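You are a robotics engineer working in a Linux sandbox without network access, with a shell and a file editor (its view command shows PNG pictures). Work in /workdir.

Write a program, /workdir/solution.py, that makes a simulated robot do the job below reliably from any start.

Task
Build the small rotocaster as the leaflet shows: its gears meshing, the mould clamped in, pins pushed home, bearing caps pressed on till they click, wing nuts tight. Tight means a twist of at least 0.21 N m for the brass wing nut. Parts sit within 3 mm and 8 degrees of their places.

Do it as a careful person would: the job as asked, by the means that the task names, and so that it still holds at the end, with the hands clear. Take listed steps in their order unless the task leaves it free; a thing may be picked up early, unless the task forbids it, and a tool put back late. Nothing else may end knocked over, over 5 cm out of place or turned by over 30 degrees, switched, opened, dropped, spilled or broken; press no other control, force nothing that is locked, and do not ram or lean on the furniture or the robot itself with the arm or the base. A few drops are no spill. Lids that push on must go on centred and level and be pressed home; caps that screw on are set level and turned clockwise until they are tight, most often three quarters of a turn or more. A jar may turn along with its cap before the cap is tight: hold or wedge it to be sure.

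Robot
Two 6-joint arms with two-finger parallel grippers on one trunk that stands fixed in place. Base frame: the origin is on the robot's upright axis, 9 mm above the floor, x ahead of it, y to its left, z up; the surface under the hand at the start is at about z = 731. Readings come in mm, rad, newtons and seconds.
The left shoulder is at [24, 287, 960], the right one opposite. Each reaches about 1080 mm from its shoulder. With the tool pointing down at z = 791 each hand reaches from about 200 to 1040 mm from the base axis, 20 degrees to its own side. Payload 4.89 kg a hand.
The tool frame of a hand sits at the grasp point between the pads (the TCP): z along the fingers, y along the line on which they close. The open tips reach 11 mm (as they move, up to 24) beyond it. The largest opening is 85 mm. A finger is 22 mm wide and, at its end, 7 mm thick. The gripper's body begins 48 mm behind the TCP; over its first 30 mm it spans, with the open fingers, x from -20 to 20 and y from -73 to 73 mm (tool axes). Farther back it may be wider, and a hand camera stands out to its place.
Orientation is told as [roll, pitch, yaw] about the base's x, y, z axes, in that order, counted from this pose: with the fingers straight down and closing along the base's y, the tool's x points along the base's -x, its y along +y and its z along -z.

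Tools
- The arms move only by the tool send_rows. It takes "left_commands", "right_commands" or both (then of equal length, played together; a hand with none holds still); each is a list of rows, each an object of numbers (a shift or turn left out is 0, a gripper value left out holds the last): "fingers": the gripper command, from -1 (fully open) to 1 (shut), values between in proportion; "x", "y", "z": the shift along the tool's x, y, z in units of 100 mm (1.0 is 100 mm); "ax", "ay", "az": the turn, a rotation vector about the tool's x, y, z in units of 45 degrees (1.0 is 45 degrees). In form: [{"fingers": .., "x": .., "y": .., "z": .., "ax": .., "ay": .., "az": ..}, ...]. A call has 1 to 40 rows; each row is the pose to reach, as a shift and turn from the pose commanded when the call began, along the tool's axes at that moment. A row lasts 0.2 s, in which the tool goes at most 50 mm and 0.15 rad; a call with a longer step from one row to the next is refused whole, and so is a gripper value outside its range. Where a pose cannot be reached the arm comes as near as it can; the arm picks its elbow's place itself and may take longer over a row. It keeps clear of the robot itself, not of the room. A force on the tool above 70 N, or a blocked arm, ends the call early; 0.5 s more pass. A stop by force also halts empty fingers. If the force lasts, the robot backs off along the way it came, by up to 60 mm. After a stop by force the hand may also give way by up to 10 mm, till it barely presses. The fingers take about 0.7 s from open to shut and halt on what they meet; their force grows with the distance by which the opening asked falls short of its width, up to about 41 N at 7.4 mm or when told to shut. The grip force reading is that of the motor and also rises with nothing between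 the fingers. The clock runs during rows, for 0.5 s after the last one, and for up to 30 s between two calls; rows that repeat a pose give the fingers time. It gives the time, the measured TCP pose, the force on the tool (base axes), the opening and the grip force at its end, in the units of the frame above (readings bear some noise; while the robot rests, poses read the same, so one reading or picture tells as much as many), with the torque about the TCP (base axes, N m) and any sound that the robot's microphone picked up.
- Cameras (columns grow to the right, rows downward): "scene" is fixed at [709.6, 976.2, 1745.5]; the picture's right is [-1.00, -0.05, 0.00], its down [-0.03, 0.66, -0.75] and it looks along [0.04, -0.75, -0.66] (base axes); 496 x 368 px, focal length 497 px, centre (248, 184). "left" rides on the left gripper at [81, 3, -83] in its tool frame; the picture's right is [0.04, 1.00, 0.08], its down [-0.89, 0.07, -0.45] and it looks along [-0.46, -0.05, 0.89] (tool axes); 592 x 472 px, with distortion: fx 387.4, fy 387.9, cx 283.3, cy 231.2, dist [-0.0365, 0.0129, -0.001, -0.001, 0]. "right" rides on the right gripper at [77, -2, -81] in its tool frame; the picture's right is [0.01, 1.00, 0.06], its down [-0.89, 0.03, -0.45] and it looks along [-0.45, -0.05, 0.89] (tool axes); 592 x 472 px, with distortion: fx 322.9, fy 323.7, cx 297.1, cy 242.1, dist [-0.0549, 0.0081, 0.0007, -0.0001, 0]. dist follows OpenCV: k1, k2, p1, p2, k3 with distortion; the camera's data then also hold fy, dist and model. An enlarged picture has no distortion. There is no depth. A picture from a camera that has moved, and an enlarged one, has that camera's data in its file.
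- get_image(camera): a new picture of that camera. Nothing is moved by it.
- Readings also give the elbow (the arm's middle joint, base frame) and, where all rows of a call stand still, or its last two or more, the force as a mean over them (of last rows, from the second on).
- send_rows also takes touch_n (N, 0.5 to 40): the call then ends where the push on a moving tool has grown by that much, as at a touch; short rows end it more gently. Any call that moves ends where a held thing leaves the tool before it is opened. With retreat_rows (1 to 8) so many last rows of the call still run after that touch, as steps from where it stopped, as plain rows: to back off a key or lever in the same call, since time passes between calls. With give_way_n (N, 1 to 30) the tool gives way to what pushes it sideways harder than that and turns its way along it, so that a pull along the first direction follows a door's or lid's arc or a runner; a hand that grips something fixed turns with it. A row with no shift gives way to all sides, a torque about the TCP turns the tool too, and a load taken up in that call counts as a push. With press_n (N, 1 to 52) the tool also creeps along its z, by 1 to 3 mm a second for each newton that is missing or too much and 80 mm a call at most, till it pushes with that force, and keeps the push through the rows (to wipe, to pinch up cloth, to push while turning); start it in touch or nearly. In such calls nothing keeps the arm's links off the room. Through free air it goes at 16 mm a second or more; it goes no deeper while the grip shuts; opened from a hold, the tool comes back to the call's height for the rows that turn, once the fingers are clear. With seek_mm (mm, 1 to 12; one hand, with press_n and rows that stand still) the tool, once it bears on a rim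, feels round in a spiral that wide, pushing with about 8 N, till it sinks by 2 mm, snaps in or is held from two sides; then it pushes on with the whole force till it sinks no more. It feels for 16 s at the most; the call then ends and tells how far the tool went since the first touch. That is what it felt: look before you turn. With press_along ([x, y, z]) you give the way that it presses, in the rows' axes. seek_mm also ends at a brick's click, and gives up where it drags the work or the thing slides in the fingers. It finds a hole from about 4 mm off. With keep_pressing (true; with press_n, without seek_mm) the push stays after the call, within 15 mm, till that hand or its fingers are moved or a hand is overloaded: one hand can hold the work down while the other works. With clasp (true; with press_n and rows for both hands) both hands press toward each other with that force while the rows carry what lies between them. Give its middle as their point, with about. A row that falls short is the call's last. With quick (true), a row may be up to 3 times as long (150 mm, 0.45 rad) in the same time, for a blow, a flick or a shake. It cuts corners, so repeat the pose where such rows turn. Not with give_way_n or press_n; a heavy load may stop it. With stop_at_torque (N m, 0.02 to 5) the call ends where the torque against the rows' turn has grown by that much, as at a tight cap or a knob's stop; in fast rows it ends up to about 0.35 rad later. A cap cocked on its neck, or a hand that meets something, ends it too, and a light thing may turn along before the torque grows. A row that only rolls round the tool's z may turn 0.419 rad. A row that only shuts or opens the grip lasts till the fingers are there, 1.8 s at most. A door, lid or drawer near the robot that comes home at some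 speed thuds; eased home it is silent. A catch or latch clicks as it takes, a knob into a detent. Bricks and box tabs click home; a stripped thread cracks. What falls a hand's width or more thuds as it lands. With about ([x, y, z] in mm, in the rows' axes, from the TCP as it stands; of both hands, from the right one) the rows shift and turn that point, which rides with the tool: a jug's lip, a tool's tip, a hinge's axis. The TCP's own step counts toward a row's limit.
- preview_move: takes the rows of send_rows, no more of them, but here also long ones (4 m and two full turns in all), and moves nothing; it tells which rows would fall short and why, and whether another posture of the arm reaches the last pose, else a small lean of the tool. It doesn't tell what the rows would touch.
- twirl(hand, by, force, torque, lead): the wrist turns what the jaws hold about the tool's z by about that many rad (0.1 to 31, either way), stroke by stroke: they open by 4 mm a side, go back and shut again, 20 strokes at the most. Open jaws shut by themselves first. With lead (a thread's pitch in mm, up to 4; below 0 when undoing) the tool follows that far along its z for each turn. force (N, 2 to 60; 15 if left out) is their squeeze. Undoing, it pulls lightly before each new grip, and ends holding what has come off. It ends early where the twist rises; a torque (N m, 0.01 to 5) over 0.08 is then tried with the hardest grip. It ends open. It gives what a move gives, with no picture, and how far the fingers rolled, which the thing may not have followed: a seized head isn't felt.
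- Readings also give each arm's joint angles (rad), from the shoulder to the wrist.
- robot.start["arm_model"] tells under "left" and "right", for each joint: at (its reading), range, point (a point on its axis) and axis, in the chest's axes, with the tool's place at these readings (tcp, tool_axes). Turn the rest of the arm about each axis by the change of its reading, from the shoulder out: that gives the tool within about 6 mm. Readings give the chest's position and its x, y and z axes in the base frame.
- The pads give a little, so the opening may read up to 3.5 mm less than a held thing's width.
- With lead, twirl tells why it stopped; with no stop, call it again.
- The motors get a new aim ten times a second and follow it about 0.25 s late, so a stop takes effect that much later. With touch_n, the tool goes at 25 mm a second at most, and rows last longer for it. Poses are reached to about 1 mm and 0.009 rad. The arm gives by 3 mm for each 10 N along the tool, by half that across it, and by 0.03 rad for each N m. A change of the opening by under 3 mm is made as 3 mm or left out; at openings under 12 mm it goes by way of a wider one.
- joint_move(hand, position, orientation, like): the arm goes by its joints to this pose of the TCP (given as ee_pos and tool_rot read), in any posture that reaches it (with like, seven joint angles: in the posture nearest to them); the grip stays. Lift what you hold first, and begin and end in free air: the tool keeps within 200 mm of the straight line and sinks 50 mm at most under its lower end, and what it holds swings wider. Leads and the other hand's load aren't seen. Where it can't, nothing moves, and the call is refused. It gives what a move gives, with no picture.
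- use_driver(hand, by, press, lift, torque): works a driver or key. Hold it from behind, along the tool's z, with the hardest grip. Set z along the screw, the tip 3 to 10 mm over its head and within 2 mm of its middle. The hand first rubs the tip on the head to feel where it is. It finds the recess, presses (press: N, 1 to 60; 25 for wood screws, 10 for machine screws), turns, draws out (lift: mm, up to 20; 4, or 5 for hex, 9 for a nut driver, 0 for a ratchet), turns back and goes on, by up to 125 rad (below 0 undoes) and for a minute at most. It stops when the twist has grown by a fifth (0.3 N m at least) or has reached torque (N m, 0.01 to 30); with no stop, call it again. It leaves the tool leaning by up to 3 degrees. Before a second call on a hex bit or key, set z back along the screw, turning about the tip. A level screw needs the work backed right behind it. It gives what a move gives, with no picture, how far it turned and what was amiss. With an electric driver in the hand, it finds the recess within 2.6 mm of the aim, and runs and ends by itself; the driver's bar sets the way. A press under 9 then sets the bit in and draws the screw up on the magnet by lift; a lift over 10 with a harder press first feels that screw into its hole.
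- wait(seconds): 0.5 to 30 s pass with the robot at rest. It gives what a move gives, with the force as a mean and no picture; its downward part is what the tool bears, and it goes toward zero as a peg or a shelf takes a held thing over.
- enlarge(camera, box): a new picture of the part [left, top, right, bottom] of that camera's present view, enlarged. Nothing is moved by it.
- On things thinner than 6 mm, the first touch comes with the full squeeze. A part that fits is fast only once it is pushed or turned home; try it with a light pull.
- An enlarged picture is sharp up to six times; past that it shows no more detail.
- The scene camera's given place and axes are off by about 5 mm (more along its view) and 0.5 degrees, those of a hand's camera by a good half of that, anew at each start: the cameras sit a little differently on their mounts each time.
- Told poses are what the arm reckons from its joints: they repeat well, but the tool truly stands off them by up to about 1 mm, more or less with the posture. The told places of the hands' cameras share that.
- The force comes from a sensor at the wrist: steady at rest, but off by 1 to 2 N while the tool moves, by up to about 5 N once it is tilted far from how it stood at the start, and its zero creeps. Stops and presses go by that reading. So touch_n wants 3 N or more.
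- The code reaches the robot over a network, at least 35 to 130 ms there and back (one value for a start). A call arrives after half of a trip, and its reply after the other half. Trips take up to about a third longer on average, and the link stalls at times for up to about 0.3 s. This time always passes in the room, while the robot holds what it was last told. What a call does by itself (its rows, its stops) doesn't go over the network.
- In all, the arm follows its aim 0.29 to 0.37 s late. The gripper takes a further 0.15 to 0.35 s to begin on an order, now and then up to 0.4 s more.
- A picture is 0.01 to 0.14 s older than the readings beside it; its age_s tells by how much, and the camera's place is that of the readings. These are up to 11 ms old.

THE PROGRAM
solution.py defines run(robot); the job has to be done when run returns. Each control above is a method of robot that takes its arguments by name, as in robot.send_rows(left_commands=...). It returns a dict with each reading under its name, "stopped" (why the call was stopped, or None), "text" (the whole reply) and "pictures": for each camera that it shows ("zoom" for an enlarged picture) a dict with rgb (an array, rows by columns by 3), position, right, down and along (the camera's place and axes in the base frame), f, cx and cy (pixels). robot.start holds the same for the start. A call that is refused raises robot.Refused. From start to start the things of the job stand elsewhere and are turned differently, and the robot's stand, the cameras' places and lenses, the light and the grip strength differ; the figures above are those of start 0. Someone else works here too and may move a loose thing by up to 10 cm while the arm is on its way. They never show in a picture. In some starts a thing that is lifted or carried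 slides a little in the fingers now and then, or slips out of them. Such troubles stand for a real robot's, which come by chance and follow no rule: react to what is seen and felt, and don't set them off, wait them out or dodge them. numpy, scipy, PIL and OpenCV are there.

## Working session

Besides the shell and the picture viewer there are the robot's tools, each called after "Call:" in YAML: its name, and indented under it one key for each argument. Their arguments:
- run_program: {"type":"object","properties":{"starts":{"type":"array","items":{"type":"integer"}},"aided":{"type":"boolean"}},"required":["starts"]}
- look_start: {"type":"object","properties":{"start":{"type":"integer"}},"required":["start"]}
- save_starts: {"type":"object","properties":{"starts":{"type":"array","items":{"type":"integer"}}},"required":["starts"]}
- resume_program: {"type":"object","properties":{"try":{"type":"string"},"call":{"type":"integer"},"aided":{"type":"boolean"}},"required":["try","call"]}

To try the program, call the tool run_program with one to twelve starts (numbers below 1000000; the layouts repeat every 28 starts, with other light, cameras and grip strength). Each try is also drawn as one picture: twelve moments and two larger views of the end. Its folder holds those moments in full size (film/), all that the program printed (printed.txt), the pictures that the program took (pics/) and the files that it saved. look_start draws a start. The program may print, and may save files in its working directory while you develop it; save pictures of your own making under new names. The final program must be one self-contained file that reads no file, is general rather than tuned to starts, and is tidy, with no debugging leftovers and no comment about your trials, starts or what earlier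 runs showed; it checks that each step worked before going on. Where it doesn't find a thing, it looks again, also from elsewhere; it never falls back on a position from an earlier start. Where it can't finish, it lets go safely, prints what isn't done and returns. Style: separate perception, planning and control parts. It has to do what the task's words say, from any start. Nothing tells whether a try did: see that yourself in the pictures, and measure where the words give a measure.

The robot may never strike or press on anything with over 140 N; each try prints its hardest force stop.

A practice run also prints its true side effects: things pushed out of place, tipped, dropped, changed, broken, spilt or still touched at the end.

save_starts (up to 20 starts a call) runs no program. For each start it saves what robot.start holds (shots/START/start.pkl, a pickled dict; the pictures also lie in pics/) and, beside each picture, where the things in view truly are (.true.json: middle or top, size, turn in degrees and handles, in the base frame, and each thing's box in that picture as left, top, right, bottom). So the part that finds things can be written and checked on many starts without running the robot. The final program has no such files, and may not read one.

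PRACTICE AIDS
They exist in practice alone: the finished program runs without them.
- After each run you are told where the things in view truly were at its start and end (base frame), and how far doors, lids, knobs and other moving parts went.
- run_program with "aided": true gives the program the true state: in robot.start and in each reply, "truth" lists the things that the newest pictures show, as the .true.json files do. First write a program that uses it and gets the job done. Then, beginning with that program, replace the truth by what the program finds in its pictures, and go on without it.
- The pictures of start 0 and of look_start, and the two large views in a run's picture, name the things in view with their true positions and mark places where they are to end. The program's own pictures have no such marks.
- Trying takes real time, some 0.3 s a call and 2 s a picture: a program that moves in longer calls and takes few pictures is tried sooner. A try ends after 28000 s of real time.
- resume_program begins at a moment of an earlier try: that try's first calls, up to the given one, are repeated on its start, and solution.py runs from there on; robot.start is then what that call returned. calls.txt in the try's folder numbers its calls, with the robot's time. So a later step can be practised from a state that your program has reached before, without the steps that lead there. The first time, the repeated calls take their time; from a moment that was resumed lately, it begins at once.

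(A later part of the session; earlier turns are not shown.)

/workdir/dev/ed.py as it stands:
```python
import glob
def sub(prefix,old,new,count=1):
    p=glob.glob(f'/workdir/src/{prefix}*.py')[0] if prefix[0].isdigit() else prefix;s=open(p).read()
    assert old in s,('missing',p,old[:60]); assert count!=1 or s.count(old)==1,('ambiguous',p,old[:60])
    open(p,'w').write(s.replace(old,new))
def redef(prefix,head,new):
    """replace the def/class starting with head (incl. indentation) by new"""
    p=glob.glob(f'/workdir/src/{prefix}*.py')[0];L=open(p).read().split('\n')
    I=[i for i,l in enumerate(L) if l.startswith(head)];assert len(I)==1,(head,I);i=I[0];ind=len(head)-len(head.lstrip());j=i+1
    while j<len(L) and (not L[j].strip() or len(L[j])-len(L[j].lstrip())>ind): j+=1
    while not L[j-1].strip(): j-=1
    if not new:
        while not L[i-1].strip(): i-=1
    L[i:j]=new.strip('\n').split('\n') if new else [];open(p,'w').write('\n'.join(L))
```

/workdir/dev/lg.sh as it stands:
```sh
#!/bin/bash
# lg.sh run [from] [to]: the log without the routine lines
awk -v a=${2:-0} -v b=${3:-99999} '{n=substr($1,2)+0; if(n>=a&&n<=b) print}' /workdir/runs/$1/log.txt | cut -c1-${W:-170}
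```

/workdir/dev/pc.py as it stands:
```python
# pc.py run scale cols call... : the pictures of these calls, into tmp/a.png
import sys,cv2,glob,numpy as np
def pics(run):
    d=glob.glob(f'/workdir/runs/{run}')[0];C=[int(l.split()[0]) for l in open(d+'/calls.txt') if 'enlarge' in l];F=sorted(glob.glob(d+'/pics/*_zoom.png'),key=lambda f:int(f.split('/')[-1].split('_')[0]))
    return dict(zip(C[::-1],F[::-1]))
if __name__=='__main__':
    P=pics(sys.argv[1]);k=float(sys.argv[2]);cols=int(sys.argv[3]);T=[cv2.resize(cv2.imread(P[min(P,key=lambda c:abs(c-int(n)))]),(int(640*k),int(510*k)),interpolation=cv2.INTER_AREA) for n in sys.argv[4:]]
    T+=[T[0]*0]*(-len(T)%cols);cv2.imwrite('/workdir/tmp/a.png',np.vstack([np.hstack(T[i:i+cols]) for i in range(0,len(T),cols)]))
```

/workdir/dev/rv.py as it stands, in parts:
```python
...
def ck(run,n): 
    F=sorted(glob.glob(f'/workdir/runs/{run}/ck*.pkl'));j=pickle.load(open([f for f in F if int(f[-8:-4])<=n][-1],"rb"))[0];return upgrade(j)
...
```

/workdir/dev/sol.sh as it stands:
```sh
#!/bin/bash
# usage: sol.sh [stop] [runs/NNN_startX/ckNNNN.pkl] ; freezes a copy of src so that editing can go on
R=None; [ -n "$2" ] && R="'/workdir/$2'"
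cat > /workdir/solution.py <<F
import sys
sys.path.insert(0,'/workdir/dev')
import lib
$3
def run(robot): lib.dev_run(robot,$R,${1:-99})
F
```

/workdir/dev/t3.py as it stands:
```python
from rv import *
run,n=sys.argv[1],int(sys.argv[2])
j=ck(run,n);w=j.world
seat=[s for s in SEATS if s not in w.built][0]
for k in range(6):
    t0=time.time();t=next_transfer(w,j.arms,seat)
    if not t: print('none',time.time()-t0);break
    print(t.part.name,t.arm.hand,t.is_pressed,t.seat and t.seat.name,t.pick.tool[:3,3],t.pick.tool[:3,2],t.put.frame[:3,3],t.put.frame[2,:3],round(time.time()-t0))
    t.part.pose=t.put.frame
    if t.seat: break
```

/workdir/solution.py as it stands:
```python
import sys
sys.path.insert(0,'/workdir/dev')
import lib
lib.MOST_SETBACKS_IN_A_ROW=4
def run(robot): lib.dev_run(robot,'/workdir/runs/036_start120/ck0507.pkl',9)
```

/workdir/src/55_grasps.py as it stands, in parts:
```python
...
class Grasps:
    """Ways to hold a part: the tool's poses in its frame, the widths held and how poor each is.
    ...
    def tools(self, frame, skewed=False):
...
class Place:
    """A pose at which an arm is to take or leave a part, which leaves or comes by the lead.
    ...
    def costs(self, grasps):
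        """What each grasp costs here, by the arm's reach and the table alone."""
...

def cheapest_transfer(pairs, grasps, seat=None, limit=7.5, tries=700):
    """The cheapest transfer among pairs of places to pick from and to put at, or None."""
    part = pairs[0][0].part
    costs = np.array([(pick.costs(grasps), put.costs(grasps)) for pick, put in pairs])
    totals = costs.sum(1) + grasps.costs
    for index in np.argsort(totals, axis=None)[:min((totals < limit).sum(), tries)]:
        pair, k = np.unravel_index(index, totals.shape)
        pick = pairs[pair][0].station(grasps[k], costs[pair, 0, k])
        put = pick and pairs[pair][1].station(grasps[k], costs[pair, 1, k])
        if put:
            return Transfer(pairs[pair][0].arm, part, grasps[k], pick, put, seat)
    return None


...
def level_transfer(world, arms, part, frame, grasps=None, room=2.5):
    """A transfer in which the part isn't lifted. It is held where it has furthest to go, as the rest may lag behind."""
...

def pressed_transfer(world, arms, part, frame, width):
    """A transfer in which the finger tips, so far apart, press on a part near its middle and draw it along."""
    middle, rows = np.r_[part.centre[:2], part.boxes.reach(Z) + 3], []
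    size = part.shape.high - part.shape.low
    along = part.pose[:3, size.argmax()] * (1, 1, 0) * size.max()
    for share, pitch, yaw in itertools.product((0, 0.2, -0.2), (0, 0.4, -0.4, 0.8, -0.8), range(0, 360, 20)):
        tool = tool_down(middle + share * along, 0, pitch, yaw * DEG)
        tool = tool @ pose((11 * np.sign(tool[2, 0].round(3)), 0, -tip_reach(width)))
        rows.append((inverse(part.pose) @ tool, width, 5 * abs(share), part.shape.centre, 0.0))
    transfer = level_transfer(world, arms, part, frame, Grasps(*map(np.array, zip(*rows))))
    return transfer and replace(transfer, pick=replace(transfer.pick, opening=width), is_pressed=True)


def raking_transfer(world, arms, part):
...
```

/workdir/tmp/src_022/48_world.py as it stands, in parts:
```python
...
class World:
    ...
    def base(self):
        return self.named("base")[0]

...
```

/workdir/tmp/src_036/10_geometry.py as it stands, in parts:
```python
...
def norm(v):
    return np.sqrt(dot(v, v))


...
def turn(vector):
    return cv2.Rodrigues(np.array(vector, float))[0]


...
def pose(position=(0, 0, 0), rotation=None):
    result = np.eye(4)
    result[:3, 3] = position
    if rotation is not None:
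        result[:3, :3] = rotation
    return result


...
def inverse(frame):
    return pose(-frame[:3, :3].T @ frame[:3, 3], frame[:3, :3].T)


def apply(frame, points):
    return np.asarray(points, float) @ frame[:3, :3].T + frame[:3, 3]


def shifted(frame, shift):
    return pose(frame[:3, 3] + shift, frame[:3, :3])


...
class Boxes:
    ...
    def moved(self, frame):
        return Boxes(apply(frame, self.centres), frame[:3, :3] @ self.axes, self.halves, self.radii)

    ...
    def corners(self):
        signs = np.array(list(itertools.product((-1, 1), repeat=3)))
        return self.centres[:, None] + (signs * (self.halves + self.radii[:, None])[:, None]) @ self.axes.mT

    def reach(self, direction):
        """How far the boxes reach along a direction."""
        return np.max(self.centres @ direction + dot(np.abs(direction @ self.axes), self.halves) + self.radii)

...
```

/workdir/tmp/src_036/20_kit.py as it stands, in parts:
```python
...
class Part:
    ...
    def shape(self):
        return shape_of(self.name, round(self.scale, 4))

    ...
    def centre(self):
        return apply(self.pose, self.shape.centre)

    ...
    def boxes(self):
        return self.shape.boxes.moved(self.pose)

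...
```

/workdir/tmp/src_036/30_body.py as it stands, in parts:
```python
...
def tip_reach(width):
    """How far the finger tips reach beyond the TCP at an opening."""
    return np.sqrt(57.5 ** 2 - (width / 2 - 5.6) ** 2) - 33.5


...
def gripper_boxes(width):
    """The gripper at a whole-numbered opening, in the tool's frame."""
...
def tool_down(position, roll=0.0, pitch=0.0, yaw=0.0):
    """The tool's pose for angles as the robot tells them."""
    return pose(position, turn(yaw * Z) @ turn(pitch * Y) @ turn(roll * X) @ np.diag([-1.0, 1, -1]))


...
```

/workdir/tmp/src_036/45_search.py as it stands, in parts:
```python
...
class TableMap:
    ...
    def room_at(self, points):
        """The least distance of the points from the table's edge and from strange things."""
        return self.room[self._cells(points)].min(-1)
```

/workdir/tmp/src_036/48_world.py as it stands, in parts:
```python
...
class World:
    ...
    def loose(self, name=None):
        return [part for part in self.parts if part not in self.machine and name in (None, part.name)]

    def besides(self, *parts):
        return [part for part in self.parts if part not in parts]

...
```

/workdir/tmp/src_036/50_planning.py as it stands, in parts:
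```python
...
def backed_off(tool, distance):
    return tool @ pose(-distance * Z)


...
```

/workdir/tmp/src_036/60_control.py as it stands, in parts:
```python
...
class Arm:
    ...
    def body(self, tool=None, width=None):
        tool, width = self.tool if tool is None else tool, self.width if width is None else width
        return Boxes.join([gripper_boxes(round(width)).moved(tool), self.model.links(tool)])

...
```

```bash
cd /workdir; cat src/70_skills.py src/80_job.py
```

```text
# ======================================================================================================================
# Control: taking parts, setting them down and fitting them in
# ======================================================================================================================

HOVER = 6.0
MOST_WEIGHT = 11.0
CAP_FORCE = 55.0
NUT_TWIST = 0.48
NUT_PITCH = 1.0
NUT_OPENING = 40.0


class Handler(Scout):
    """Moves parts about on the table."""

    def reach_for(self, transfer):
        """Takes the hand to the part, once a close look has shown that it is still there. Tells if it touched early."""
        arm, part, grasp = transfer.arm, transfer.part, transfer.grasp
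        self.make_room(arm, transfer.pick.tool)
        self.travel(arm, backed_off(transfer.pick.tool, APPROACH), transfer.pick.opening)
        self.world.confirm(part, arm.look(part.corners, 20))
        moved = difference(part.pose, transfer.pick.frame, grasp.points)
        if norm(moved[:3]) > 3 or norm(moved[3:]) > 0.1:
            raise Setback(f"the {part.name} has shifted")
        tool = grasp.tools(part.pose, skewed=True)
        return bool(arm.steer(backed_off(tool, 35), rest=0) or arm.move(tool, touch_n=8))

    def grip(self, transfer):
        arm, part, grasp = transfer.arm, transfer.part, transfer.grasp
        if not self.reach_for(transfer):
            arm.set_fingers(0)
            trace("grip", part.name, arm.hand, arm.width - grasp.widths, transfer.cost, grasp.costs, np.arccos(-0.99999 * arm.tool[2, 2]) / DEG)
            if grasp.widths - 3 < arm.width < grasp.skewed_widths + 2:
                part.pose = arm.tool @ inverse(grasp.frames)
                return arm.take(part)
        self.release(arm, max(transfer.pick.opening, arm.width + 6))
        if part in self.world.loose():
            self.world.forget(part)
        raise Setback(f"the fingers didn't close properly on the {part.name}")

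    def carry(self, transfer, lead):
        """Takes the part to where its way into its new place begins."""
        arm, part = transfer.arm, transfer.part
        self.grip(transfer)
        if not all(arm.draw(way, MOST_WEIGHT) for way in (way_from_under(self.world, arm), LIFT * Z) if way.any()):
            self.release(arm, transfer.pick.opening)
            self.world.forget(part)
            raise Setback(f"the {part.name} is caught on something")
        self.make_room(arm, transfer.put.tool)
        self.travel(arm, shifted(transfer.put.tool, lead))

    def back_off(self, arm):
        arm.move(within_reach(arm.model, backed_off(arm.aim, APPROACH)), rest=2)
        arm.aim = arm.tool

    def release(self, arm, opening):
        arm.held = None
        if arm.width < opening - 1:
            arm.set_fingers(opening)
        self.back_off(arm)

    def set_down(self, arm, station):
        """Lowers the held part, which may have slid in the fingers, till it touches the table, and lets go."""
        part = arm.held
        if not arm.steer(shifted(station.tool, 16 * Z), rest=0, touch_n=5):
            arm.shift(-18 * Z, 2, touch_n=4)
        self.release(arm, station.opening)
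        part.pose = station.frame
        if abs(part.pose[2, 2]) < 0.999:
            return self.world.forget(part)
        self.world.confirm(part, arm.look(part.corners, 20))

    def move_aside(self, transfer):
        self.world.moved.append(transfer.part.name)
        self.carry(transfer, LIFT * Z)
        self.set_down(transfer.arm, transfer.put)

    def put_away(self, arm):
        """Sets what the arm holds down on a free spot."""
        if not (station := resting_station(self.world, arm, arm.held, inverse(arm.hold), arm.width)):
            raise Setback(f"there is no place to set the {arm.held.name} down")
        self.travel(arm, shifted(station.tool, LIFT * Z))
        self.set_down(arm, station)

    def free_hands(self):
        for arm in self.arms:
            if arm.held:
                self.put_away(arm)
            if arm.dropped:
                trace("dropped", arm.dropped.name, arm.dropped.centre - Z * self.world.floor)
                if arm.dropped is not self.world.base:
                    self.world.forget(arm.dropped)
                arm.dropped = None
                self.back_off(arm)

    def slide(self, transfer):
        """Draws a part over the table to its new place."""
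        arm, part = transfer.arm, transfer.part
        self.park(arm.other)
        self.grip(transfer)
        stopped = arm.move(shifted(transfer.put.tool, Z), 8, touch_n=30)
        self.release(arm, transfer.put.opening)
        self.world.confirm(part, arm.look())
        if stopped:
            self.inspect()
            raise Setback(f"the {part.name} met something on its way")

    def wipe(self, transfer):
        """Draws a part over the table under the finger tips. It has to be looked for afterwards."""
        arm, part = transfer.arm, transfer.part
        self.world.works_at_edge |= part.name == "rest"
        self.park(arm.other)
        if self.reach_for(transfer) or arm.shift(-30 * Z, 2, touch_n=4):
            goal = shifted(transfer.put.tool, arm.way_left(transfer.put.tool, -Z) * Z)
            arm.move(goal, 8, press_n=8, press_along=(-Z @ arm.aim[:3, :3]).tolist())
            trace("wiped", difference(arm.tool, goal), arm.force)
            arm.aim, part.pose = arm.tool, transfer.put.frame
        self.back_off(arm)
        self.world.forget(part)


class Fitter(Handler):
    """Builds parts onto the machine. While one hand brings a part, the other's camera watches from the side."""

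    def watch(self, arm, part, seat):
        host = self.world.host(seat)
        worth = measuring_worth(self.world, arm, [part, host], seat.mouth(host))
        if not self.face(arm.other, seat.mouth(host), 260, worth):
            raise Setback(f"the {seat.name}'s seat can't be watched")

    def measure(self, arm, part, seat):
        """Finds the part, held or in its seat, and the machine in both hands' views. Tells whether that went well."""
        host = self.world.host(seat)
        points = np.r_[part.corners, part.at(seat.frame(host)).corners]
        own, other = arm.look(points), arm.other.look(points)
        trace("dump", self.world, part, arm.tool if arm.held else SEATS.index(seat), own, other)
        guesses = guesses_in_hand(part, arm.tool) if arm.held else guesses_in_seat(part, seat, host)
        return self.world.measure(part, guesses, own, other)

    def home(self, arm, seat):
        """The tool's pose with the held part home."""
        return arm.held.nearest_pose(seat.poses(arm.held, self.world.host(seat))) @ inverse(arm.hold)

    def line_up(self, arm, seat):
        """Brings the held part right before its seat, and gives the tool's pose with the part home."""
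        part, host = arm.held, self.world.host(seat)
        self.watch(arm, part, seat)
        for count in range(4):
            if not self.measure(arm, part, seat):
                raise Setback(f"the {part.name} and its seat weren't seen well")
            arm.take(part)
            home, way = self.home(arm, seat), seat.direction(host)
            goal = shifted(home, -way * (seat.depth * host.scale + HOVER))
            if not has_room(self.world, arm, home):
                raise Setback(f"the {part.name} has slid too far in the fingers")
            nose = apply(inverse(home) @ seat.frame(host), np.multiply(seat.nose, host.scale))
            off = difference(arm.tool, goal, nose)
            trace("line up", off[:3], off[3:] / DEG)
            if count and norm(cross(off[:3], way)) < 0.45 and norm(off[3:]) < 0.01 + 0.5 / part.shape.radius:
                break
            arm.settle(goal, nose, way)
        return home

    @contextmanager
    def touching(self, arm, station, outward, force=None):
        """Keeps the arm's finger tips right before a station, or pressed on there, if they can get to it."""
        if station and self.try_travel(arm, shifted(station.tool, LIFT * outward), station.opening):
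            arm.steer(shifted(station.tool, 1.5 * outward), 6)
            if force:
                arm.press(-outward, force, keep_pressing=True)
            if force: trace("touching", arm.force)
            yield
            if force: trace("touched", arm.force)
            arm.steer(shifted(arm.tool, LIFT * outward), rest=0)
        else:
            if force or station: trace("not touching", bool(station))
            yield

    def braced(self, transfer):
        """Keeps the other arm's finger tips right behind the machine, if the seat has a backing."""
        station = transfer.seat.backing and bracing(self.world, transfer)
        return self.touching(transfer.arm.other, station, transfer.seat.direction(self.world.host(transfer.seat)))

    def enter(self, arm, seat, home, may_seek):
        """Takes the held part into its seat, if need be feeling round for it. Tells whether it is past the rim."""
        way, depth = seat.direction(self.world.host(seat)), seat.depth * self.world.scale
        arm.advance(home, way, 1 if seat.name == "crank" else 2.5, touch_n=6)
        trace("in", difference(arm.tool, home)[:3])
        if arm.way_left(home, way) < (depth + 3 if seat.name == "wing nut" else depth - min(5, depth / 2)):
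            return True
        if may_seek and seat.name != "wing nut":
            arm.press(way, 10, seek_mm=4)
            arm.align(home, way)
            return self.enter(arm, seat, home, False)
        return False

    def make_fast(self, arm, seat, home):
        """Brings a part that has gone in all the way home."""
        way = seat.direction(self.world.host(seat))
        if seat.name.endswith("cap"):
            self.click(arm, home, way)
        elif seat.name == "wing nut":
            self.park(arm.other)
            self.screw(arm, seat, 2 * np.pi * (arm.way_left(home, way) - 0.6) / NUT_PITCH)
        else:
            if seat.name == "pin" or arm.way_left(home, way) > 0.8:
                arm.push(home, way, 12)
            if arm.way_left(home, way) > 1.5:
                arm.push(home, way, 50 if seat.backing else 25)

    def click(self, arm, home, way):
        """Presses the held cap on till it clicks. One that stays silent is tried with a light pull.

        If that takes it off although it was right down, it is the wrong way up.
        """
        if arm.push(home, way, CAP_FORCE, until="snap"):
            return
        cap, was_down = arm.held, arm.way_left(home, way) < 0.5
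        if arm.draw(-LIFT * way, 5):
            if was_down:
                cap.pose = cap.turned(cap.pose, UPSIDE_DOWN)
                arm.take(cap)
            raise Setback(f"the {cap.name} doesn't click")

    def screw(self, arm, seat, angle):
        """Turns the held nut on by an angle, in strokes of half a turn. Ends where it is tight, and tells whether."""
        nut, stud = arm.held, seat.frame(self.world.host(seat))[:3, 3]
        if nut.pose[2, 3] - stud[2] > 4:
            arm.shift(-2 * Z)
            angles = np.arange(0, max(0.1, ROLL_LIMIT - 0.1 - arm.roll), 0.13)
            arm.follow([nudged(arm.aim, np.r_[0, 0, 0, -step * Z], stud) for step in angles])
            angle -= angles[-1]
        arm.held, centred = None, np.r_[nut.centre[:2], stud[2] + 2 + tip_reach(arm.width)]
        arm.set_fingers(NUT_OPENING)
        arm.steer(arm.model.tool(centred, -Z, arm.roll))
        stopped = is_tight = False
        while angle > 0.3 and not is_tight:
            if arm.roll > ROLL_LIMIT - 1:
                arm.set_fingers(NUT_OPENING)
                arm.spin(-np.pi, 0.4)
            if arm.width > NUT_OPENING - 5:
                arm.set_fingers(0)
            if arm.width < 10:
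                break
            before = arm.roll
            is_tight = stopped and self.tighten(arm)
            if not is_tight:
                stopped = arm.spin(min(angle, ROLL_LIMIT - 0.1 - arm.roll), 0.3, stop_at_torque=0.08)
            angle -= max(arm.roll - before, 0.3)
        nut.pose = pose(stud, arm.tool[:3, :3] @ UPSIDE_DOWN @ turn(0.4 * bool(is_tight) * Z))
        arm.set_fingers(NUT_OPENING)
        return bool(is_tight)

    def tighten(self, arm):
        """Turns on in small steps. The pads slip on the hub of a seated nut till they meet its wings."""
        twists = []
        for count in range(18):
            arm.spin(0.035, 0.035, rest=1)
            twists.append(arm.torque[2])
            if twists[-1] > NUT_TWIST or count > 3 and max(twists[-3:]) < 0.045:
                break
        trace("twists", np.array(twists))
        return twists[-1] > NUT_TWIST

    def check_seated(self, arm, part, seat):
        """Looks how the part that the arm has let go sits, and counts it as built on if it is home."""
        world, host = self.world, self.world.host(seat)
        world.built.pop(seat, None)
        if not arm.other.faces(seat.mouth(host)):
            self.watch(arm, part, seat)
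        if not self.measure(arm, part, seat):
            world.forget(part)
            raise Setback(f"the {part.name} wasn't seen in its seat")
        trace("seated", part.name, seat.offset(part, host)[:3], seat.offset(part, host)[3:] / DEG)
        if not seat.holds(part, host):
            raise Setback(f"the {part.name} isn't home")
        world.built[seat] = part

    def insert(self, transfer, may_seek):
        """Lines the held part up and tells whether it went in. If so it is made fast and let go."""
        arm, seat = transfer.arm, transfer.seat
        home = self.line_up(arm, seat)
        before = arm.tool
        with self.braced(transfer):
            if has_entered := self.enter(arm, seat, home, may_seek):
                self.make_fast(arm, seat, home)
                self.release(arm, transfer.put.opening)
            else:
                arm.steer(before, 5)
        return has_entered

    def fit_in(self, transfer):
        """Takes the part to its seat and makes it fast there. Failing that, it is drawn back the way it came."""
        arm, seat = transfer.arm, transfer.seat
        self.carry(transfer, -seat.direction(self.world.host(seat)) * (seat.depth + 20))
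        start = arm.tool
        try:
            if not any(self.insert(transfer, may_seek=count or seat.backing) for count in range(3)):
                raise Setback(f"the {seat.name} didn't go in")
        finally:
            if arm.held:
                arm.steer(start, 5, touch_n=20)
        self.check_seated(arm, transfer.part, seat)

    def finish(self, transfer):
        """Grips a part that has gone part of the way into its seat, and brings it home."""
        arm, seat = transfer.arm, transfer.seat
        self.travel(arm, backed_off(transfer.pick.tool, APPROACH), transfer.pick.opening)
        with self.braced(transfer):
            self.grip(transfer)
            home = self.home(arm, seat)
            if seat.name != "wing nut" and not seat.backing:
                arm.align(home, -Z)
            self.make_fast(arm, seat, home)
            self.release(arm, transfer.pick.opening)
        self.check_seated(arm, transfer.part, seat)

    def ease_over(self, transfer, way):
        """Shifts a part of the machine, with all that is built onto it, within its play."""
        arm = transfer.arm
        self.grip(transfer)
        goal = shifted(arm.tool, way)
        arm.steer(goal, 2)
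        arm.shift(difference(goal, arm.tool)[:3] @ unit(way) * unit(way), 2, rest=2)
        trace("eased", way, difference(goal, arm.tool)[:3], arm.force)
        self.release(arm, transfer.pick.opening)
        for part in self.world.load_of(transfer.part)[1:]:
            part.pose = shifted(part.pose, way)

    def turn_tight(self, transfer):
        """Turns a nut that has been run down till it is tight. The other hand keeps the machine from turning along."""
        arm = transfer.arm
        self.park(arm.other)
        self.travel(arm, backed_off(transfer.pick.tool, APPROACH), transfer.pick.opening)
        with self.touching(arm.other, holding_down(self.world, transfer), Z, 10):
            self.grip(transfer)
            is_tight = self.screw(arm, transfer.seat, 40)
            self.release(arm, NUT_OPENING)
        self.check_seated(arm, transfer.part, transfer.seat)
        if not is_tight:
            raise Setback("a wing nut didn't get tight")
# ======================================================================================================================
# The job
# ======================================================================================================================

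MOST_SETBACKS_IN_A_ROW, MOST_STEPS = 10, 120


class Job:
    """Works through the leaflet, each time doing the first thing that is left to do."""

    def __init__(self, robot):
        self.rig = Rig(robot)
        self.arms = self.rig.arms
        self.world = self.fitter = None
        self.tight_nuts = []
        self.centrings = 0
        self.is_checked = False

    def look_over(self):
        self.world = World([arm.camera for arm in self.arms], survey(self.rig))
        self.fitter = Fitter(self.arms, self.world)
        try:
            for name in self.world.missing():
                self.fitter.search_all_over(name)
        finally:
            self.world.site = choose_site(self.world, self.arms)

    def advance(self, seat):
        """Does the next thing toward filling the seat."""
        world, fitter = self.world, self.fitter
        self.is_checked = False
        if not world.loose(seat.name):
            if not fitter.search_all_over(seat.name):
                raise Setback(f"the {seat.name} wasn't found")
        elif not (transfer := next_transfer(world, self.arms, seat)):
            world.site = world.site if world.built else choose_site(world, self.arms)
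            raise Setback(f"there is no way to get the {seat.name} to its seat")
        elif transfer.part is world.base:
            fitter.slide(transfer)
        elif transfer.is_pressed:
            fitter.wipe(transfer)
        elif not transfer.seat:
            fitter.move_aside(transfer)
        elif world.has_gone_in(transfer.part):
            fitter.finish(transfer)
        else:
            fitter.fit_in(transfer)

    def tighten(self, seat):
        if not (transfer := transfer_to_seat(self.world, self.arms, self.world.built[seat], seat)):
            raise Setback("a wing nut can't be reached")
        self.fitter.turn_tight(transfer)
        self.tight_nuts.append(transfer.part)

    def check(self):
        """Looks the machine over. Where the work has shifted the frames along their axle, they are set back."""
        world = self.world
        self.fitter.inspect()
        self.is_checked = True
        if len(world.built) < len(SEATS) or self.centrings > 2:
            return
        frame = world.built[AXLE_SEAT]
        way = -AXLE_SEAT.offset(frame, world.base)[0] * world.base.pose[:3, 0]
        trace("frames off", way)
        if norm(way) > 1 and (transfer := level_transfer(world, self.arms, frame, shifted(frame.pose, way), room=1)):
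            self.is_checked, self.centrings = False, self.centrings + 1
            self.fitter.ease_over(transfer, way)

    def left_to_do(self):
        """The steps that are left, as (what it is, how it is done). Both nuts are run down, then tightened."""
        if not self.world:
            return [("find the parts and build the machine", self.look_over)]
        steps = []
        for seat in SEATS:
            if seat is SEATS[-1]:
                steps += [("tighten a wing nut", partial(self.tighten, nut)) for nut in reversed(SEATS)
                          if nut.name == "wing nut" and self.world.built.get(nut) not in self.tight_nuts]
            if seat not in self.world.built:
                steps.append((f"fit the {seat.name}", partial(self.advance, seat)))
        return steps + [("check the machine", self.check)] * (not self.is_checked)

    def work(self):
        setbacks = 0
        for _ in range(MOST_STEPS):
            trace("checkpoint", self)
            count = len(self.left_to_do())
            try:
                if self.world:
                    self.fitter.free_hands()
                    self.fitter.keep_track()
                if not self.left_to_do():
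                    return
                self.left_to_do()[0][1]()
                setbacks *= len(self.left_to_do()) == count
            except Setback as setback:
                trace("setback", setback)
                setbacks += 1
                if setbacks > MOST_SETBACKS_IN_A_ROW:
                    raise
            for arm in self.arms:
                arm.whim = DICE.normal(0, 0.3 * min(setbacks // 2, 2), (3, 3))
        raise Setback("the work got no further")

    def withdraw(self):
        """Sets down what the hands hold and takes them away from the work."""
        if self.fitter:
            self.fitter.free_hands()
            for arm in 2 * self.arms:
                self.fitter.park(arm)


def run(robot):
    job = Job(robot)
    for step in (job.work, job.withdraw):
        try:
            step()
        except Setback as setback:
            print(f"Stopped: {setback}.")
    left = [what for what, _ in job.left_to_do()]
    print(f"Not done: {', '.join(left)}." if left else "The rotocaster is built.")
```

```bash
cd /workdir/dev; export OMP_NUM_THREADS=1 OPENBLAS_NUM_THREADS=1; cat > t2.py <<'E'
from rv import *
j=ck('036_start120',507);w=j.world
seat=[s for s in SEATS if s not in w.built][0]
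print(seat.name)
for p in w.loose(seat.name):
    print(p.name,p.centre,p.pose[:3,:3].round(2),p.shape.low,p.shape.high, p.boxes.reach(Z)-w.floor)
    print('in base',apply(inverse(w.base.pose),p.centre))
part=w.loose(seat.name)[0]
world=w;arms=j.arms
obstacles, goals = world.obstacles([part], with_table=False), []
for distance, angle in itertools.product((40, 80), range(0, 360, 20)):
    frames = [shifted(part.pose, step * turn(angle * DEG * Z)[0]) for step in np.linspace(0, distance, 9)]
    gaps = [part.at(frame).boxes.gap(obstacles, 30) for frame in frames]
    if min(gaps) > min(gaps[0], 0) - 1.5 and world.table.room_at(part.at(frames[-1]).corners) > 20:
        goals.append((frames[-1][0, 3] / 20 - gaps[-1], frames[-1]))
print(len(goals))
goals = sorted(goals, key=lambda goal: goal[0])[:10]
width=2
middle, rows = np.r_[part.centre[:2], part.boxes.reach(Z) + 3], []
size = part.shape.high - part.shape.low
along = part.pose[:3, size.argmax()] * (1, 1, 0) * size.max()
for share, pitch, yaw in itertools.product((0, 0.2, -0.2), (0, 0.4, -0.4, 0.8, -0.8), range(0, 360, 20)):
    tool = tool_down(middle + share * along, 0, pitch, yaw * DEG)
    tool = tool @ pose((11 * np.sign(tool[2, 0].round(3)), 0, -tip_reach(width)))
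    rows.append((inverse(part.pose) @ tool, width, 5 * abs(share), part.shape.centre, 0.0))
G=Grasps(*map(np.array, zip(*rows)))
for arm in arms:
    P=Place(world, arm, part, part.pose, Z, room=2.5)
    c=P.costs(G);print(arm.hand,np.isfinite(c).sum(),np.sort(c)[:5])
    from collections import Counter
    C=Counter()
    for k in np.where(np.isfinite(c))[0]:
        grasp=G[k];tool=grasp.tools(P.frame);own=part.boxes
        if gripper_boxes(round(grasp.widths + 3)).moved(grasp.frames).gap(part.shape.boxes, 2) < 0.5: C['own']+=1;continue
        if gripper_boxes(round(grasp.widths)).moved(tool).gap(P.obstacles, 2) < 0.3: C['obst']+=1;continue
        C[tuple(round(float(arm.body(at, 6).gap(P.obstacles, 5))) for at in (tool, backed_off(tool, APPROACH / 2), backed_off(tool, APPROACH)))]+=1
    print(C)
E
python3 t2.py; python3 pc.py 036_start120 0.6 2 505 506 2>&1 | tail -2; tail -5 ../runs/036_start120/calls.txt | cut -c1-100
```

```text
long cap
long cap [ 752.84 -256.01  755.6 ] [[ 0.01 -1.    0.01]
 [ 0.02  0.01  1.  ]
 [-1.   -0.01  0.02]] [ -8.99 -27.98  -0.  ] [ 8.99 27.98 15.99] 18.71282113434836
in base [-180.68  -35.68    9.29]
20
left 68 [0.89 0.94 0.95 1.05 1.09]
Counter({'obst': 68})
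right 234 [-1.68 -1.68 -1.68 -1.6  -1.6 ]
Counter({'obst': 234})
518 902.5 s enlarge
519 902.5 s enlarge
520 903.1 s enlarge
521 903.2 s enlarge
522 907.3 s send_rows
```

```bash
cd /workdir; cat src/30_body.py; grep -n "def obstacles" -A14 src/48_world.py; grep -n "def tool_down" -A6 src/*.py
```

```text
# ======================================================================================================================
# The robot's body
# ======================================================================================================================

HANDS = {"left": 1, "right": -1}
WIDEST = 85.2
UPPER_ARM, FOREARM, WRIST_OFFSET, WRIST_LINK, HAND_LENGTH = 425, 392, 134, 100, 242
PITCH_LIMIT, ROLL_LIMIT = 4.72, 2.97


def tip_reach(width):
    """How far the finger tips reach beyond the TCP at an opening."""
    return np.sqrt(57.5 ** 2 - (width / 2 - 5.6) ** 2) - 33.5


def finger_link(side, start, end, breadth, thickness):
    start, end = (np.array([0, side * y, z]) for y, z in (start, end))
    along = unit(end - start)
    return Solid((start + end) / 2, np.c_[X, cross(along, X), along],
                 np.array([breadth, thickness, norm(end - start) + thickness / 2]) / 2, "black")


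@lru_cache(maxsize=None)
def gripper_boxes(width):
    """The gripper at a whole-numbered opening, in the tool's frame."""
    tip, pad = tip_reach(width), width / 2
    knuckle = (57.6 + 0.072 * width, -61 - 0.3 * width)
    return Boxes.of(both_sides(lambda s: [
        box(22, (s * pad, s * (pad + 7.5)), (tip - 37.5, tip)),
        box(15, (s * (pad + 7), s * (pad + 14)), (tip - 42, tip - 5.5)),
        box(27, (s * (pad + 2), s * (pad + 33)), (tip - 57, tip - 41)),
        finger_link(s, (13.2, -77), (pad + 7.6, tip - 44), 39, 12),
        finger_link(s, (pad + 26.5, tip - 50), knuckle, 27, 12),
        finger_link(s, (30, -84), knuckle, 27, 14)]) + [
        box(40, 48, (-62, -48)), box((-34, 34), 84, (-100, -60)), box(76, 76, (-150, -100)),
        box((-58, -30), 38, (-121, -81)), box((68, 106), 38, (-116, -74)), box((30, 90), 24, (-135, -95))])


def tool_down(position, roll=0.0, pitch=0.0, yaw=0.0):
    """The tool's pose for angles as the robot tells them."""
    return pose(position, turn(yaw * Z) @ turn(pitch * Y) @ turn(roll * X) @ np.diag([-1.0, 1, -1]))


class ArmModel:
    """The kinematics of one arm, with its elbow up. Its methods but links take one pose or an array of them."""

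    def __init__(self, hand, start):
        self.side = HANDS[hand]
        self.root = np.add(start["chest position"], start["arm_model"][hand]["point"][0])

    def _wrist(self, position, pointing):
        """The wrist, the arm's heading, its sideways direction and the fifth axis, shortened near the singularity."""
        wrist = position - HAND_LENGTH * pointing - self.root
        swing = np.arcsin(WRIST_OFFSET / np.maximum(norm(wrist[..., :2]), WRIST_OFFSET))
        angle = (np.arctan2(wrist[..., 1], wrist[..., 0]) + self.side * swing)[..., None]
        ahead, aside = np.cos(angle) * X + np.sin(angle) * Y, np.cos(angle) * Y - np.sin(angle) * X
        return wrist, ahead, aside, cross(pointing, aside)

    def tool(self, position, pointing, roll):
        """The tool's pose that points a given way with a given roll of the last joint."""
        back = -unit(self._wrist(position, pointing)[3])
        return pose(position, np.stack([back, cross(pointing, back), pointing], 1) @ turn(roll * Z))

    def roll(self, tool):
        fifth = self._wrist(tool[..., :3, 3], tool[..., :3, 2])[3]
        return np.arctan2(dot(tool[..., :3, 1], fifth), -dot(tool[..., :3, 0], fifth))

    def slack(self, tool):
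        """How much farther the arm could stretch; below zero where it can't take the pose or would meet itself."""
        pointing, roll = tool[..., :3, 2], self.roll(tool)
        wrist, ahead, aside, fifth = self._wrist(tool[..., :3, 3], pointing)
        bend = wrist - WRIST_LINK * unit(fifth)
        span = np.hypot(dot(bend, ahead), bend[..., 2])
        pitch = (np.arctan2(dot(bend, ahead), bend[..., 2]) + np.arctan2(fifth[..., 2], dot(fifth, ahead))
                 + np.arccos(np.clip((FOREARM ** 2 + span ** 2 - UPPER_ARM ** 2) / (2 * FOREARM * span), -1, 1)))
        sound = ((norm(fifth) > 0.45) & (dot(unit(fifth), Z) > -0.8) & (pointing[..., 2] < 0.04) & (span > 260)
                 & (dot(bend, ahead) > 130) & (pitch < PITCH_LIMIT) & (np.abs(roll) < ROLL_LIMIT)
                 & (self.side * dot(pointing, aside) < 0.73 - 0.07 * np.cos(roll)))
        return np.where(sound, UPPER_ARM + FOREARM - 6 - span, -np.inf)

    def links(self, tool):
        pointing = tool[:3, 2]
        wrist, ahead, aside, fifth = self._wrist(tool[:3, 3], pointing)
        inward = -self.side * aside
        bend = wrist - WRIST_LINK * unit(fifth) - WRIST_OFFSET * inward
        rise = np.arctan2(bend[2], bend @ ahead) + np.arccos(
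            min(1, (UPPER_ARM ** 2 + bend @ bend - FOREARM ** 2) / (2 * UPPER_ARM * norm(bend))))
        elbow = UPPER_ARM * (np.cos(rise) * ahead + np.sin(rise) * Z)
        ends = self.root + np.array([
            (138 * inward, elbow + 138 * inward), (elbow + 160 * inward, elbow), (elbow, bend),
            (bend - 20 * inward, bend + WRIST_OFFSET * inward), (wrist - 125 * unit(fifth), wrist),
            (wrist - 25 * pointing, wrist + 80 * pointing)])
        return Boxes.capsules(ends[:, 0], ends[:, 1], (62, 62, 48, 44, 44, 44))
61:    def obstacles(self, without=(), with_table=True):
62-        """Boxes round all things. The room before the table is kept out of too, till it is needed."""
63-        table = Boxes.of([box((0 if self.works_at_edge else -450, 900), 2400, (-100, 0))])
64-        table = table.moved(shifted(self.table.edge, -100 * Z * (not with_table)))
65-        return Boxes.join([table, *self.table.strangers, *(part.boxes for part in self.besides(*without))])
66-
67-    def has_room_for(self, part):
68-        """Whether the part is over the table and doesn't reach into a known one."""
69-        points = apply(part.pose, part.shape.faces[0] - 1.5 * part.shape.faces[1])
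70-        inside = [other.shape.contains(apply(inverse(other.pose), points)) for other in self.parts]
71-        return self.table.holds(part.centre) and np.any([*inside, points[:, 2] < self.floor - 2], 0).mean() < 0.08
72-
73-    def forget(self, part):
74-        self.parts.remove(part)
75-        self.built = {seat: other for seat, other in self.built.items() if other is not part}
src/30_body.py:39:def tool_down(position, roll=0.0, pitch=0.0, yaw=0.0):
src/30_body.py-40-    """The tool's pose for angles as the robot tells them."""
src/30_body.py-41-    return pose(position, turn(yaw * Z) @ turn(pitch * Y) @ turn(roll * X) @ np.diag([-1.0, 1, -1]))
src/30_body.py-42-
src/30_body.py-43-
src/30_body.py-44-class ArmModel:
src/30_body.py-45-    """The kinematics of one arm, with its elbow up. Its methods but links take one pose or an array of them."""
```

View /workdir/tmp/a.png

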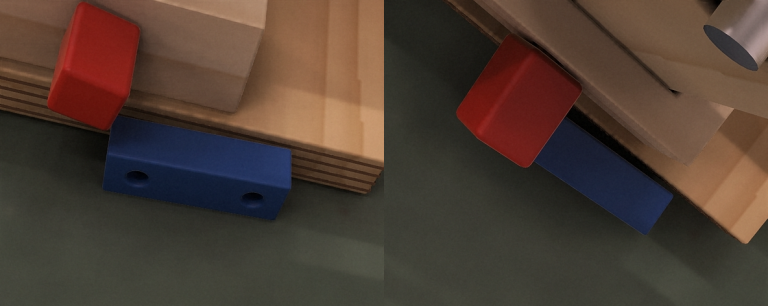

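```bash
cd /workdir/dev; export OMP_NUM_THREADS=1 OPENBLAS_NUM_THREADS=1; cat >> t2.py <<'E'
for p in w.parts:
    if p.boxes.gap(part.boxes)<150:
        c=apply(inverse(w.base.pose),p.boxes.corners.reshape(-1,3));print(p.name,c.min(0).round(),c.max(0).round())
arm=arms[1];P=Place(world, arm, part, part.pose, Z, room=2.5);c=P.costs(G)
R=[]
for k in np.where(np.isfinite(c))[0]:
    tool=G[k].tools(P.frame);gb=gripper_boxes(2).moved(tool)
    g=min((gb.gap(p.boxes,10),p.name) for p in w.besides(part))
    R.append((g,k//90,(k//18)%5,(inverse(w.base.pose)@tool)[:3,2].round(2)))
for r in sorted(R,key=lambda r:-r[0][0])[:12]: print(r)
E
python3 t2.py | tail -22
```

```text
clamp bar [-462.  -89.   -0.] [-390.   27.   12.]
crank [ 462. -286.   -0.] [ 522. -193.   22.]
long cap [134. -28. 136.] [153.  28. 152.]
short cap [-307. -272.   -0.] [-269. -227.   16.]
short cap [-376. -229.   -0.] [-353. -183.   16.]
pin [126. -12.  30.] [192.  11.  52.]
pin [-193.  -12.   27.] [-126.   10.   50.]
wing nut [ 458. -175.    1.] [ 474. -145.   15.]
wing nut [527. -57.   0.] [557. -41.  15.]
long cap [-190.  -64.   -0.] [-171.   -7.   19.]
((np.float64(-0.4324887673631075), 'base'), np.int64(2), np.int64(4), array([ 0.7 ,  0.16, -0.7 ]))
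((np.float64(-0.4324887673631146), 'base'), np.int64(2), np.int64(3), array([ 0.7 ,  0.16, -0.7 ]))
((np.float64(-0.48632956924012305), 'base'), np.int64(2), np.int64(3), array([ 0.64, -0.32, -0.7 ]))
((np.float64(-0.4863295692401266), 'base'), np.int64(2), np.int64(4), array([ 0.64, -0.32, -0.7 ]))
((np.float64(-0.5979974122160314), 'base'), np.int64(2), np.int64(1), array([-0.02,  0.39, -0.92]))
((np.float64(-1.4290050163129884), 'base'), np.int64(0), np.int64(3), array([ 0.71, -0.09, -0.7 ]))
((np.float64(-1.4290050163129884), 'base'), np.int64(0), np.int64(4), array([ 0.71, -0.09, -0.7 ]))
((np.float64(-1.7271284946135808), 'base'), np.int64(2), np.int64(4), array([ 0.43,  0.57, -0.7 ]))
((np.float64(-1.7271284946135843), 'base'), np.int64(2), np.int64(3), array([ 0.43,  0.57, -0.7 ]))
((np.float64(-1.8054591212874698), 'base'), np.int64(2), np.int64(4), array([ 0.6 ,  0.39, -0.7 ]))
((np.float64(-1.805459121287484), 'base'), np.int64(2), np.int64(3), array([ 0.6 ,  0.39, -0.7 ]))
((np.float64(-1.9652857538741308), 'base'), np.int64(2), np.int64(3), array([ 0.71, -0.09, -0.7 ]))
```

```bash
cd /workdir/dev; export OMP_NUM_THREADS=1 OPENBLAS_NUM_THREADS=1; cat > /tmp/e1.py <<'E'
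from ed import *
redef('55','def pressed_transfer','''def pressed_transfer(world, arms, part, frame, width):
    """A transfer in which the finger tips, so far apart, press on a part, best near its middle, and draw it along."""
    middle, rows = np.r_[part.centre[:2], part.boxes.reach(Z) + 3], []
    edges = part.pose[:3, :3].T * (1, 1, 0) * (part.shape.high - part.shape.low)[:, None]
    edges = np.delete(edges, np.abs(part.pose[2, :3]).argmax(), 0)
    for shares, pitch, yaw in itertools.product(itertools.product((0, 0.3, -0.3), repeat=2),
                                                (0, 0.4, -0.4, 0.8, -0.8), range(0, 360, 20)):
        tool = tool_down(middle + shares @ edges, 0, pitch, yaw * DEG)
        tool = tool @ pose((11 * np.sign(tool[2, 0].round(3)), 0, -tip_reach(width)))
        rows.append((inverse(part.pose) @ tool, width, 5 * norm(np.array(shares)), part.shape.centre, 0.0))
    transfer = level_transfer(world, arms, part, frame, Grasps(*map(np.array, zip(*rows))))
    return transfer and replace(transfer, pick=replace(transfer.pick, opening=width), is_pressed=True)
''')
sub('55','limit=7.5, tries=700','limit=7.5, tries=1000')
E
PYTHONPATH=. python3 /tmp/e1.py; python3 t3.py 036_start120 507; python3 t3.py 026_start72 313
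```

```text
long cap right True None [ 764.88 -269.09  792.5 ] [ 0.36  0.62 -0.7 ] [ 712.78 -333.29  755.41] [-1.   -0.01  0.02] 1
long cap right False None [ 712.69 -328.35  770.76] [ 0.01  0.2  -0.98] [ 785.   -329.59  751.46] [-0.57  0.    0.82] 0
long cap right False long cap [ 785.   -323.48  775.41] [-0.   -0.09 -1.  ] [ 719.28 -218.26  882.11] [ 0. -0.  1.] 0
inner frame right False None [ 663.98 -380.66  783.57] [ 0.  0. -1.] [ 795.48 -593.95  747.03] [0. 0. 1.] 1
rest right True None [ 885.62 -386.04  781.58] [ 0. -0. -1.] [ 682.55 -480.75  755.45] [1. 0. 0.] 1
rest right True None [ 631.93 -481.92  781.58] [-0.  0. -1.] [ 679.78 -360.78  755.45] [1. 0. 0.] 0
rest right True None [ 629.17 -361.95  781.58] [-0.  0. -1.] [ 679.78 -360.78  755.45] [1. 0. 0.] 0
rest right True None [ 629.17 -361.95  781.58] [-0.  0. -1.] [ 679.78 -360.78  755.45] [1. 0. 0.] 0
rest right True None [ 629.17 -361.95  781.58] [-0.  0. -1.] [ 679.78 -360.78  755.45] [1. 0. 0.] 0
```

```bash
cd /workdir/dev; export OMP_NUM_THREADS=1 OPENBLAS_NUM_THREADS=1; sed -i 's/^    t.part.pose=t.put.frame/    t.part.pose=t.put.frame;w.works_at_edge|=t.is_pressed and t.part.name=="rest"/' t3.py; python3 t3.py 026_start72 313; cd ..; dev/sol.sh 9 runs/036_start120/ck0507.pkl; cat solution.py
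```

```text
inner frame right False None [ 663.98 -380.66  783.57] [ 0.  0. -1.] [ 795.48 -593.95  747.03] [0. 0. 1.] 1
rest right True None [ 885.62 -386.04  781.58] [ 0. -0. -1.] [ 682.55 -480.75  755.45] [1. 0. 0.] 1
rest right True None [ 631.93 -481.92  781.58] [-0.  0. -1.] [ 679.78 -360.78  755.45] [1. 0. 0.] 0
rest left False rest [ 578.21 -358.7   755.7 ] [ 0.95 -0.32 -0.  ] [ 787.16 -146.65  755.43] [ 0. -0.  1.] 0
import sys
sys.path.insert(0,'/workdir/dev')
import lib

def run(robot): lib.dev_run(robot,'/workdir/runs/036_start120/ck0507.pkl',9)
```

Call:
resume_program:
  try: "036_start120"
  call: 507

```text
start 120: the program ran to its end; ended at 1588 s after 366 calls; force stops 0; side effects: none; picture: runs/037_start120/film.png
truly, at the start (base frame, mm): caster base middle [882.0, -81.0, 774.0], turned -93.0 degrees; caster upright middle [885.0, -306.0, 810.0], turned 30.0 degrees; locking pin middle [659.0, 85.0, 756.0], turned -64.0 degrees; loading rest middle [799.0, -391.0, 801.0], turned -13.0 degrees; caster upright middle [1081.0, -391.0, 810.0], turned -145.0 degrees; locking pin middle [734.0, -8.0, 756.0], turned -8.0 degrees; loading rest middle [866.0, -432.0, 801.0], turned -15.0 degrees; outer frame middle [825.0, 227.0, 764.0], turned -4.0 degrees; inner frame middle [680.0, -350.0, 782.0], turned 116.0 degrees; trial mould middle [652.0, -542.0, 770.0], turned 142.0 degrees; clamp bar middle [651.0, -191.0, 753.0], turned 0.0 degrees; caster crank middle [992.0, 395.0, 758.0], turned 15.0 degrees; long bearing cap middle [705.0, 61.0, 755.0], turned 10.0 degrees; long bearing cap middle [647.0, -28.0, 755.0], turned 158.0 degrees; short bearing cap middle [699.0, -138.0, 755.0], turned -8.0 degrees; brass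 wing nut middle [807.0, 464.0, 754.0], turned -106.0 degrees
truly, at the end (base frame, mm): caster base middle [727.0, -74.0, 774.0], turned -93.0 degrees; caster upright middle [736.0, 70.0, 829.0], turned 87.0 degrees; locking pin middle [719.0, -233.0, 786.0], turned -10.0 degrees; loading rest middle [724.0, -124.0, 810.0], turned -93.0 degrees; caster upright middle [719.0, -219.0, 830.0], turned -94.0 degrees; locking pin middle [737.0, 85.0, 786.0], turned -175.0 degrees; loading rest middle [730.0, -24.0, 810.0], turned -93.0 degrees; outer frame middle [716.0, -64.0, 881.0], turned 87.0 degrees; inner frame middle [784.0, -626.0, 782.0], turned 90.0 degrees; trial mould middle [652.0, -542.0, 770.0], turned 142.0 degrees; clamp bar middle [734.0, -501.0, 753.0], turned -120.0 degrees; caster crank middle [992.0, 395.0, 758.0], turned 15.0 degrees; long bearing cap middle [736.0, 70.0, 891.0], turned -93.0 degrees; long bearing cap middle [719.0, -218.0, 891.0], turned 86.0 degrees; short bearing cap middle [960.0, -376.0, 755.0], turned 30.0 degrees; short bearing cap middle [912.0, -450.0, 755.0], turned -12.0 degrees
calls 873 t 1588 real 1175 setbacks 4
```

```bash
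cd /workdir; W=170 dev/lg.sh 037_start120 | grep -vE "^ *[0-9]+ +[0-9.]+ +(fit|look|view)" | head -90
```

```text
[507] == built 8 t 0 real 595
[509] review crank 0.62 0.58 8.6
[509] review wing nut 0.65 0.55 3.78
[509] review wing nut 0.62 0.55 2.72
[509] machine 0.86 539 [ 0.04  0.24 -0.    0.   -0.    0.  ]
[511] confirm long cap 0.86
[515] wiped [ 0.82  0.28 -0.3   0.01 -0.01 -0.  ] [2.6 2.9 7.1]
[516] stopped in row 3 (right hand): the held thing left the tool; the commanded pose is now the 
[516] == built 8 t 911 real 608 long cap
[518] review crank 0.6 0.58 5.48
[518] review wing nut 0.55 0.51 3.65
[518] machine 0.86 415 [-0.39  0.6   0.   -0.    0.    0.  ]
[524] machine 0.85 1159 [ 0.26 -0.45  0.01 -0.   -0.   -0.  ]
[524] review upright 0.8 1.06 1.4
[524] review inner frame 0.81 0.9 0.75
[524] review mould 0.73 0.94 1.81
[524] review clamp bar 0.91 1.41 0.61
[524] review short cap 0.89 1.72 1.35
[524] review short cap 0.92 1.59 0.68
[524] review pin 0.82 1.42 0.74
[524] spot long cap 0.7 1.42 [ 713.7  -327.73  755.47]
[530] stray long cap 0.91 1.27 [ 713.38 -328.29    9.36] [-1.   -0.   -0.02] True
[532] confirm long cap 0.9
[535] grip long cap right 0.14 0.99 0.83 9.0
[536] drawn [ 0.19 -0.66  0.91] False
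[541] == built 8 t 955 real 648 long cap
[543] review crank 0.59 0.59 5.25
[543] review wing nut 0.63 0.52 4.84
[543] machine 0.89 465 [-0.37  0.47  0.   -0.    0.   -0.  ]
[549] machine 0.86 1098 [ 0.65 -0.5   0.01 -0.   -0.    0.  ]
[549] review upright 0.8 1.15 0.51
[549] review inner frame 0.8 1.45 0.73
[549] review mould 0.71 1.4 0.95
[549] review clamp bar 0.9 1.47 0.46
[549] review short cap 0.96 1.53 1.05
[549] review short cap 0.95 1.54 0.69
[549] review pin 0.77 1.18 0.99
[549] spot long cap 0.92 1.47 [ 785.69 -330.29  754.38]
[555] stray long cap 0.91 1.46 [ 785.33 -330.46    8.46] [-0.02 -0.   -1.  ] True
[557] confirm long cap 0.85
[560] grip long cap right 0.14 1.04 0.83 0.85
[561] drawn [0.26 0.35 0.84] False
[565] measure 83 l88 b89 u77 r83 o95
[565] line up [ 0.52 -1.26 13.83] [1.46 0.78 0.83]
[570] measure 87 l89 b90 u80 r67 o96
[570] line up [ 0.22 -0.12 -0.37] [ 0.76 -0.35 -0.02]
[571] in [ 0.07 -0.39  0.36]
[578] pushed [  3.9   0.9 -55.9] False
[582] drawn [1.3 0.5 5.9] False
[583] SETBACK the long cap doesn't click
[583] == built 8 t 1026 real 725
[590] review short cap 0.55 0.53 2.76
[590] review wing nut 0.56 0.53 4.45
[590] machine 0.84 1156 [-1.08 -0.25  0.   -0.   -0.    0.  ]
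[597] machine 0.8 2186 [ 1.16  0.63  0.04 -0.   -0.    0.  ]
[597] review rest 0.83 0.7 0.44
[597] review upright 0.84 1.4 0.73
[597] review outer frame 0.65 0.86 0.34
[597] review clamp bar 0.92 1.01 0.95
[597] review short cap 0.97 1.67 1.29
[597] review short cap 0.93 1.26 1.16
[597] review pin 0.83 1.34 1.99
[597] spot long cap 0.94 1.46 [ 814.44 -289.46  754.97]
[603] stray long cap 0.87 1.52 [ 814.2  -289.79    8.44] [-0.  0.  1.] True
[605] confirm long cap 0.95
[608] grip long cap right 0.14 1.33 1.17 10.03
[609] drawn [-0.51 -0.17  1.08] False
[609] no route right 18.0 18.0 [ 747.86 -342.99  827.65]
[614] == built 8 t 1092 real 776 long cap
[616] review inner frame 0.79 0.7 0.75
[616] review clamp bar 0.89 0.51 1.09
[616] review crank 0.6 0.6 5.64
[616] review short cap 0.92 0.53 3.13
[616] review short cap 0.92 0.53 1.65
[616] review wing nut 0.64 0.52 3.97
[616] machine 0.77 195 [-0.56  0.01 -0.   -0.   -0.    0.01]
[622] machine 0.87 2312 [ 0.54 -0.19 -0.   -0.   -0.   -0.01]
[622] review rest 0.84 0.74 1.23
[622] review upright 0.8 1.52 0.56
[622] review inner frame 0.79 0.86 0.88
[622] review outer frame 0.65 0.74 0.08
[622] review mould 0.71 1.42 1.25
[622] review clamp bar 0.9 1.4 0.49
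[622] review crank 0.58 0.59 1.88
[622] review short cap 0.93 1.06 0.99
[622] review short cap 0.95 0.74 1.05
[622] review pin 0.86 1.34 0.76
[622] spot long cap 0.91 1.47 [ 730.13 -337.58  754.4 ]
[628] stray long cap 0.93 1.53 [ 729.93 -337.48    8.55] [-0.03 -0.   -1.  ] True
[630] confirm long cap 0.87
```

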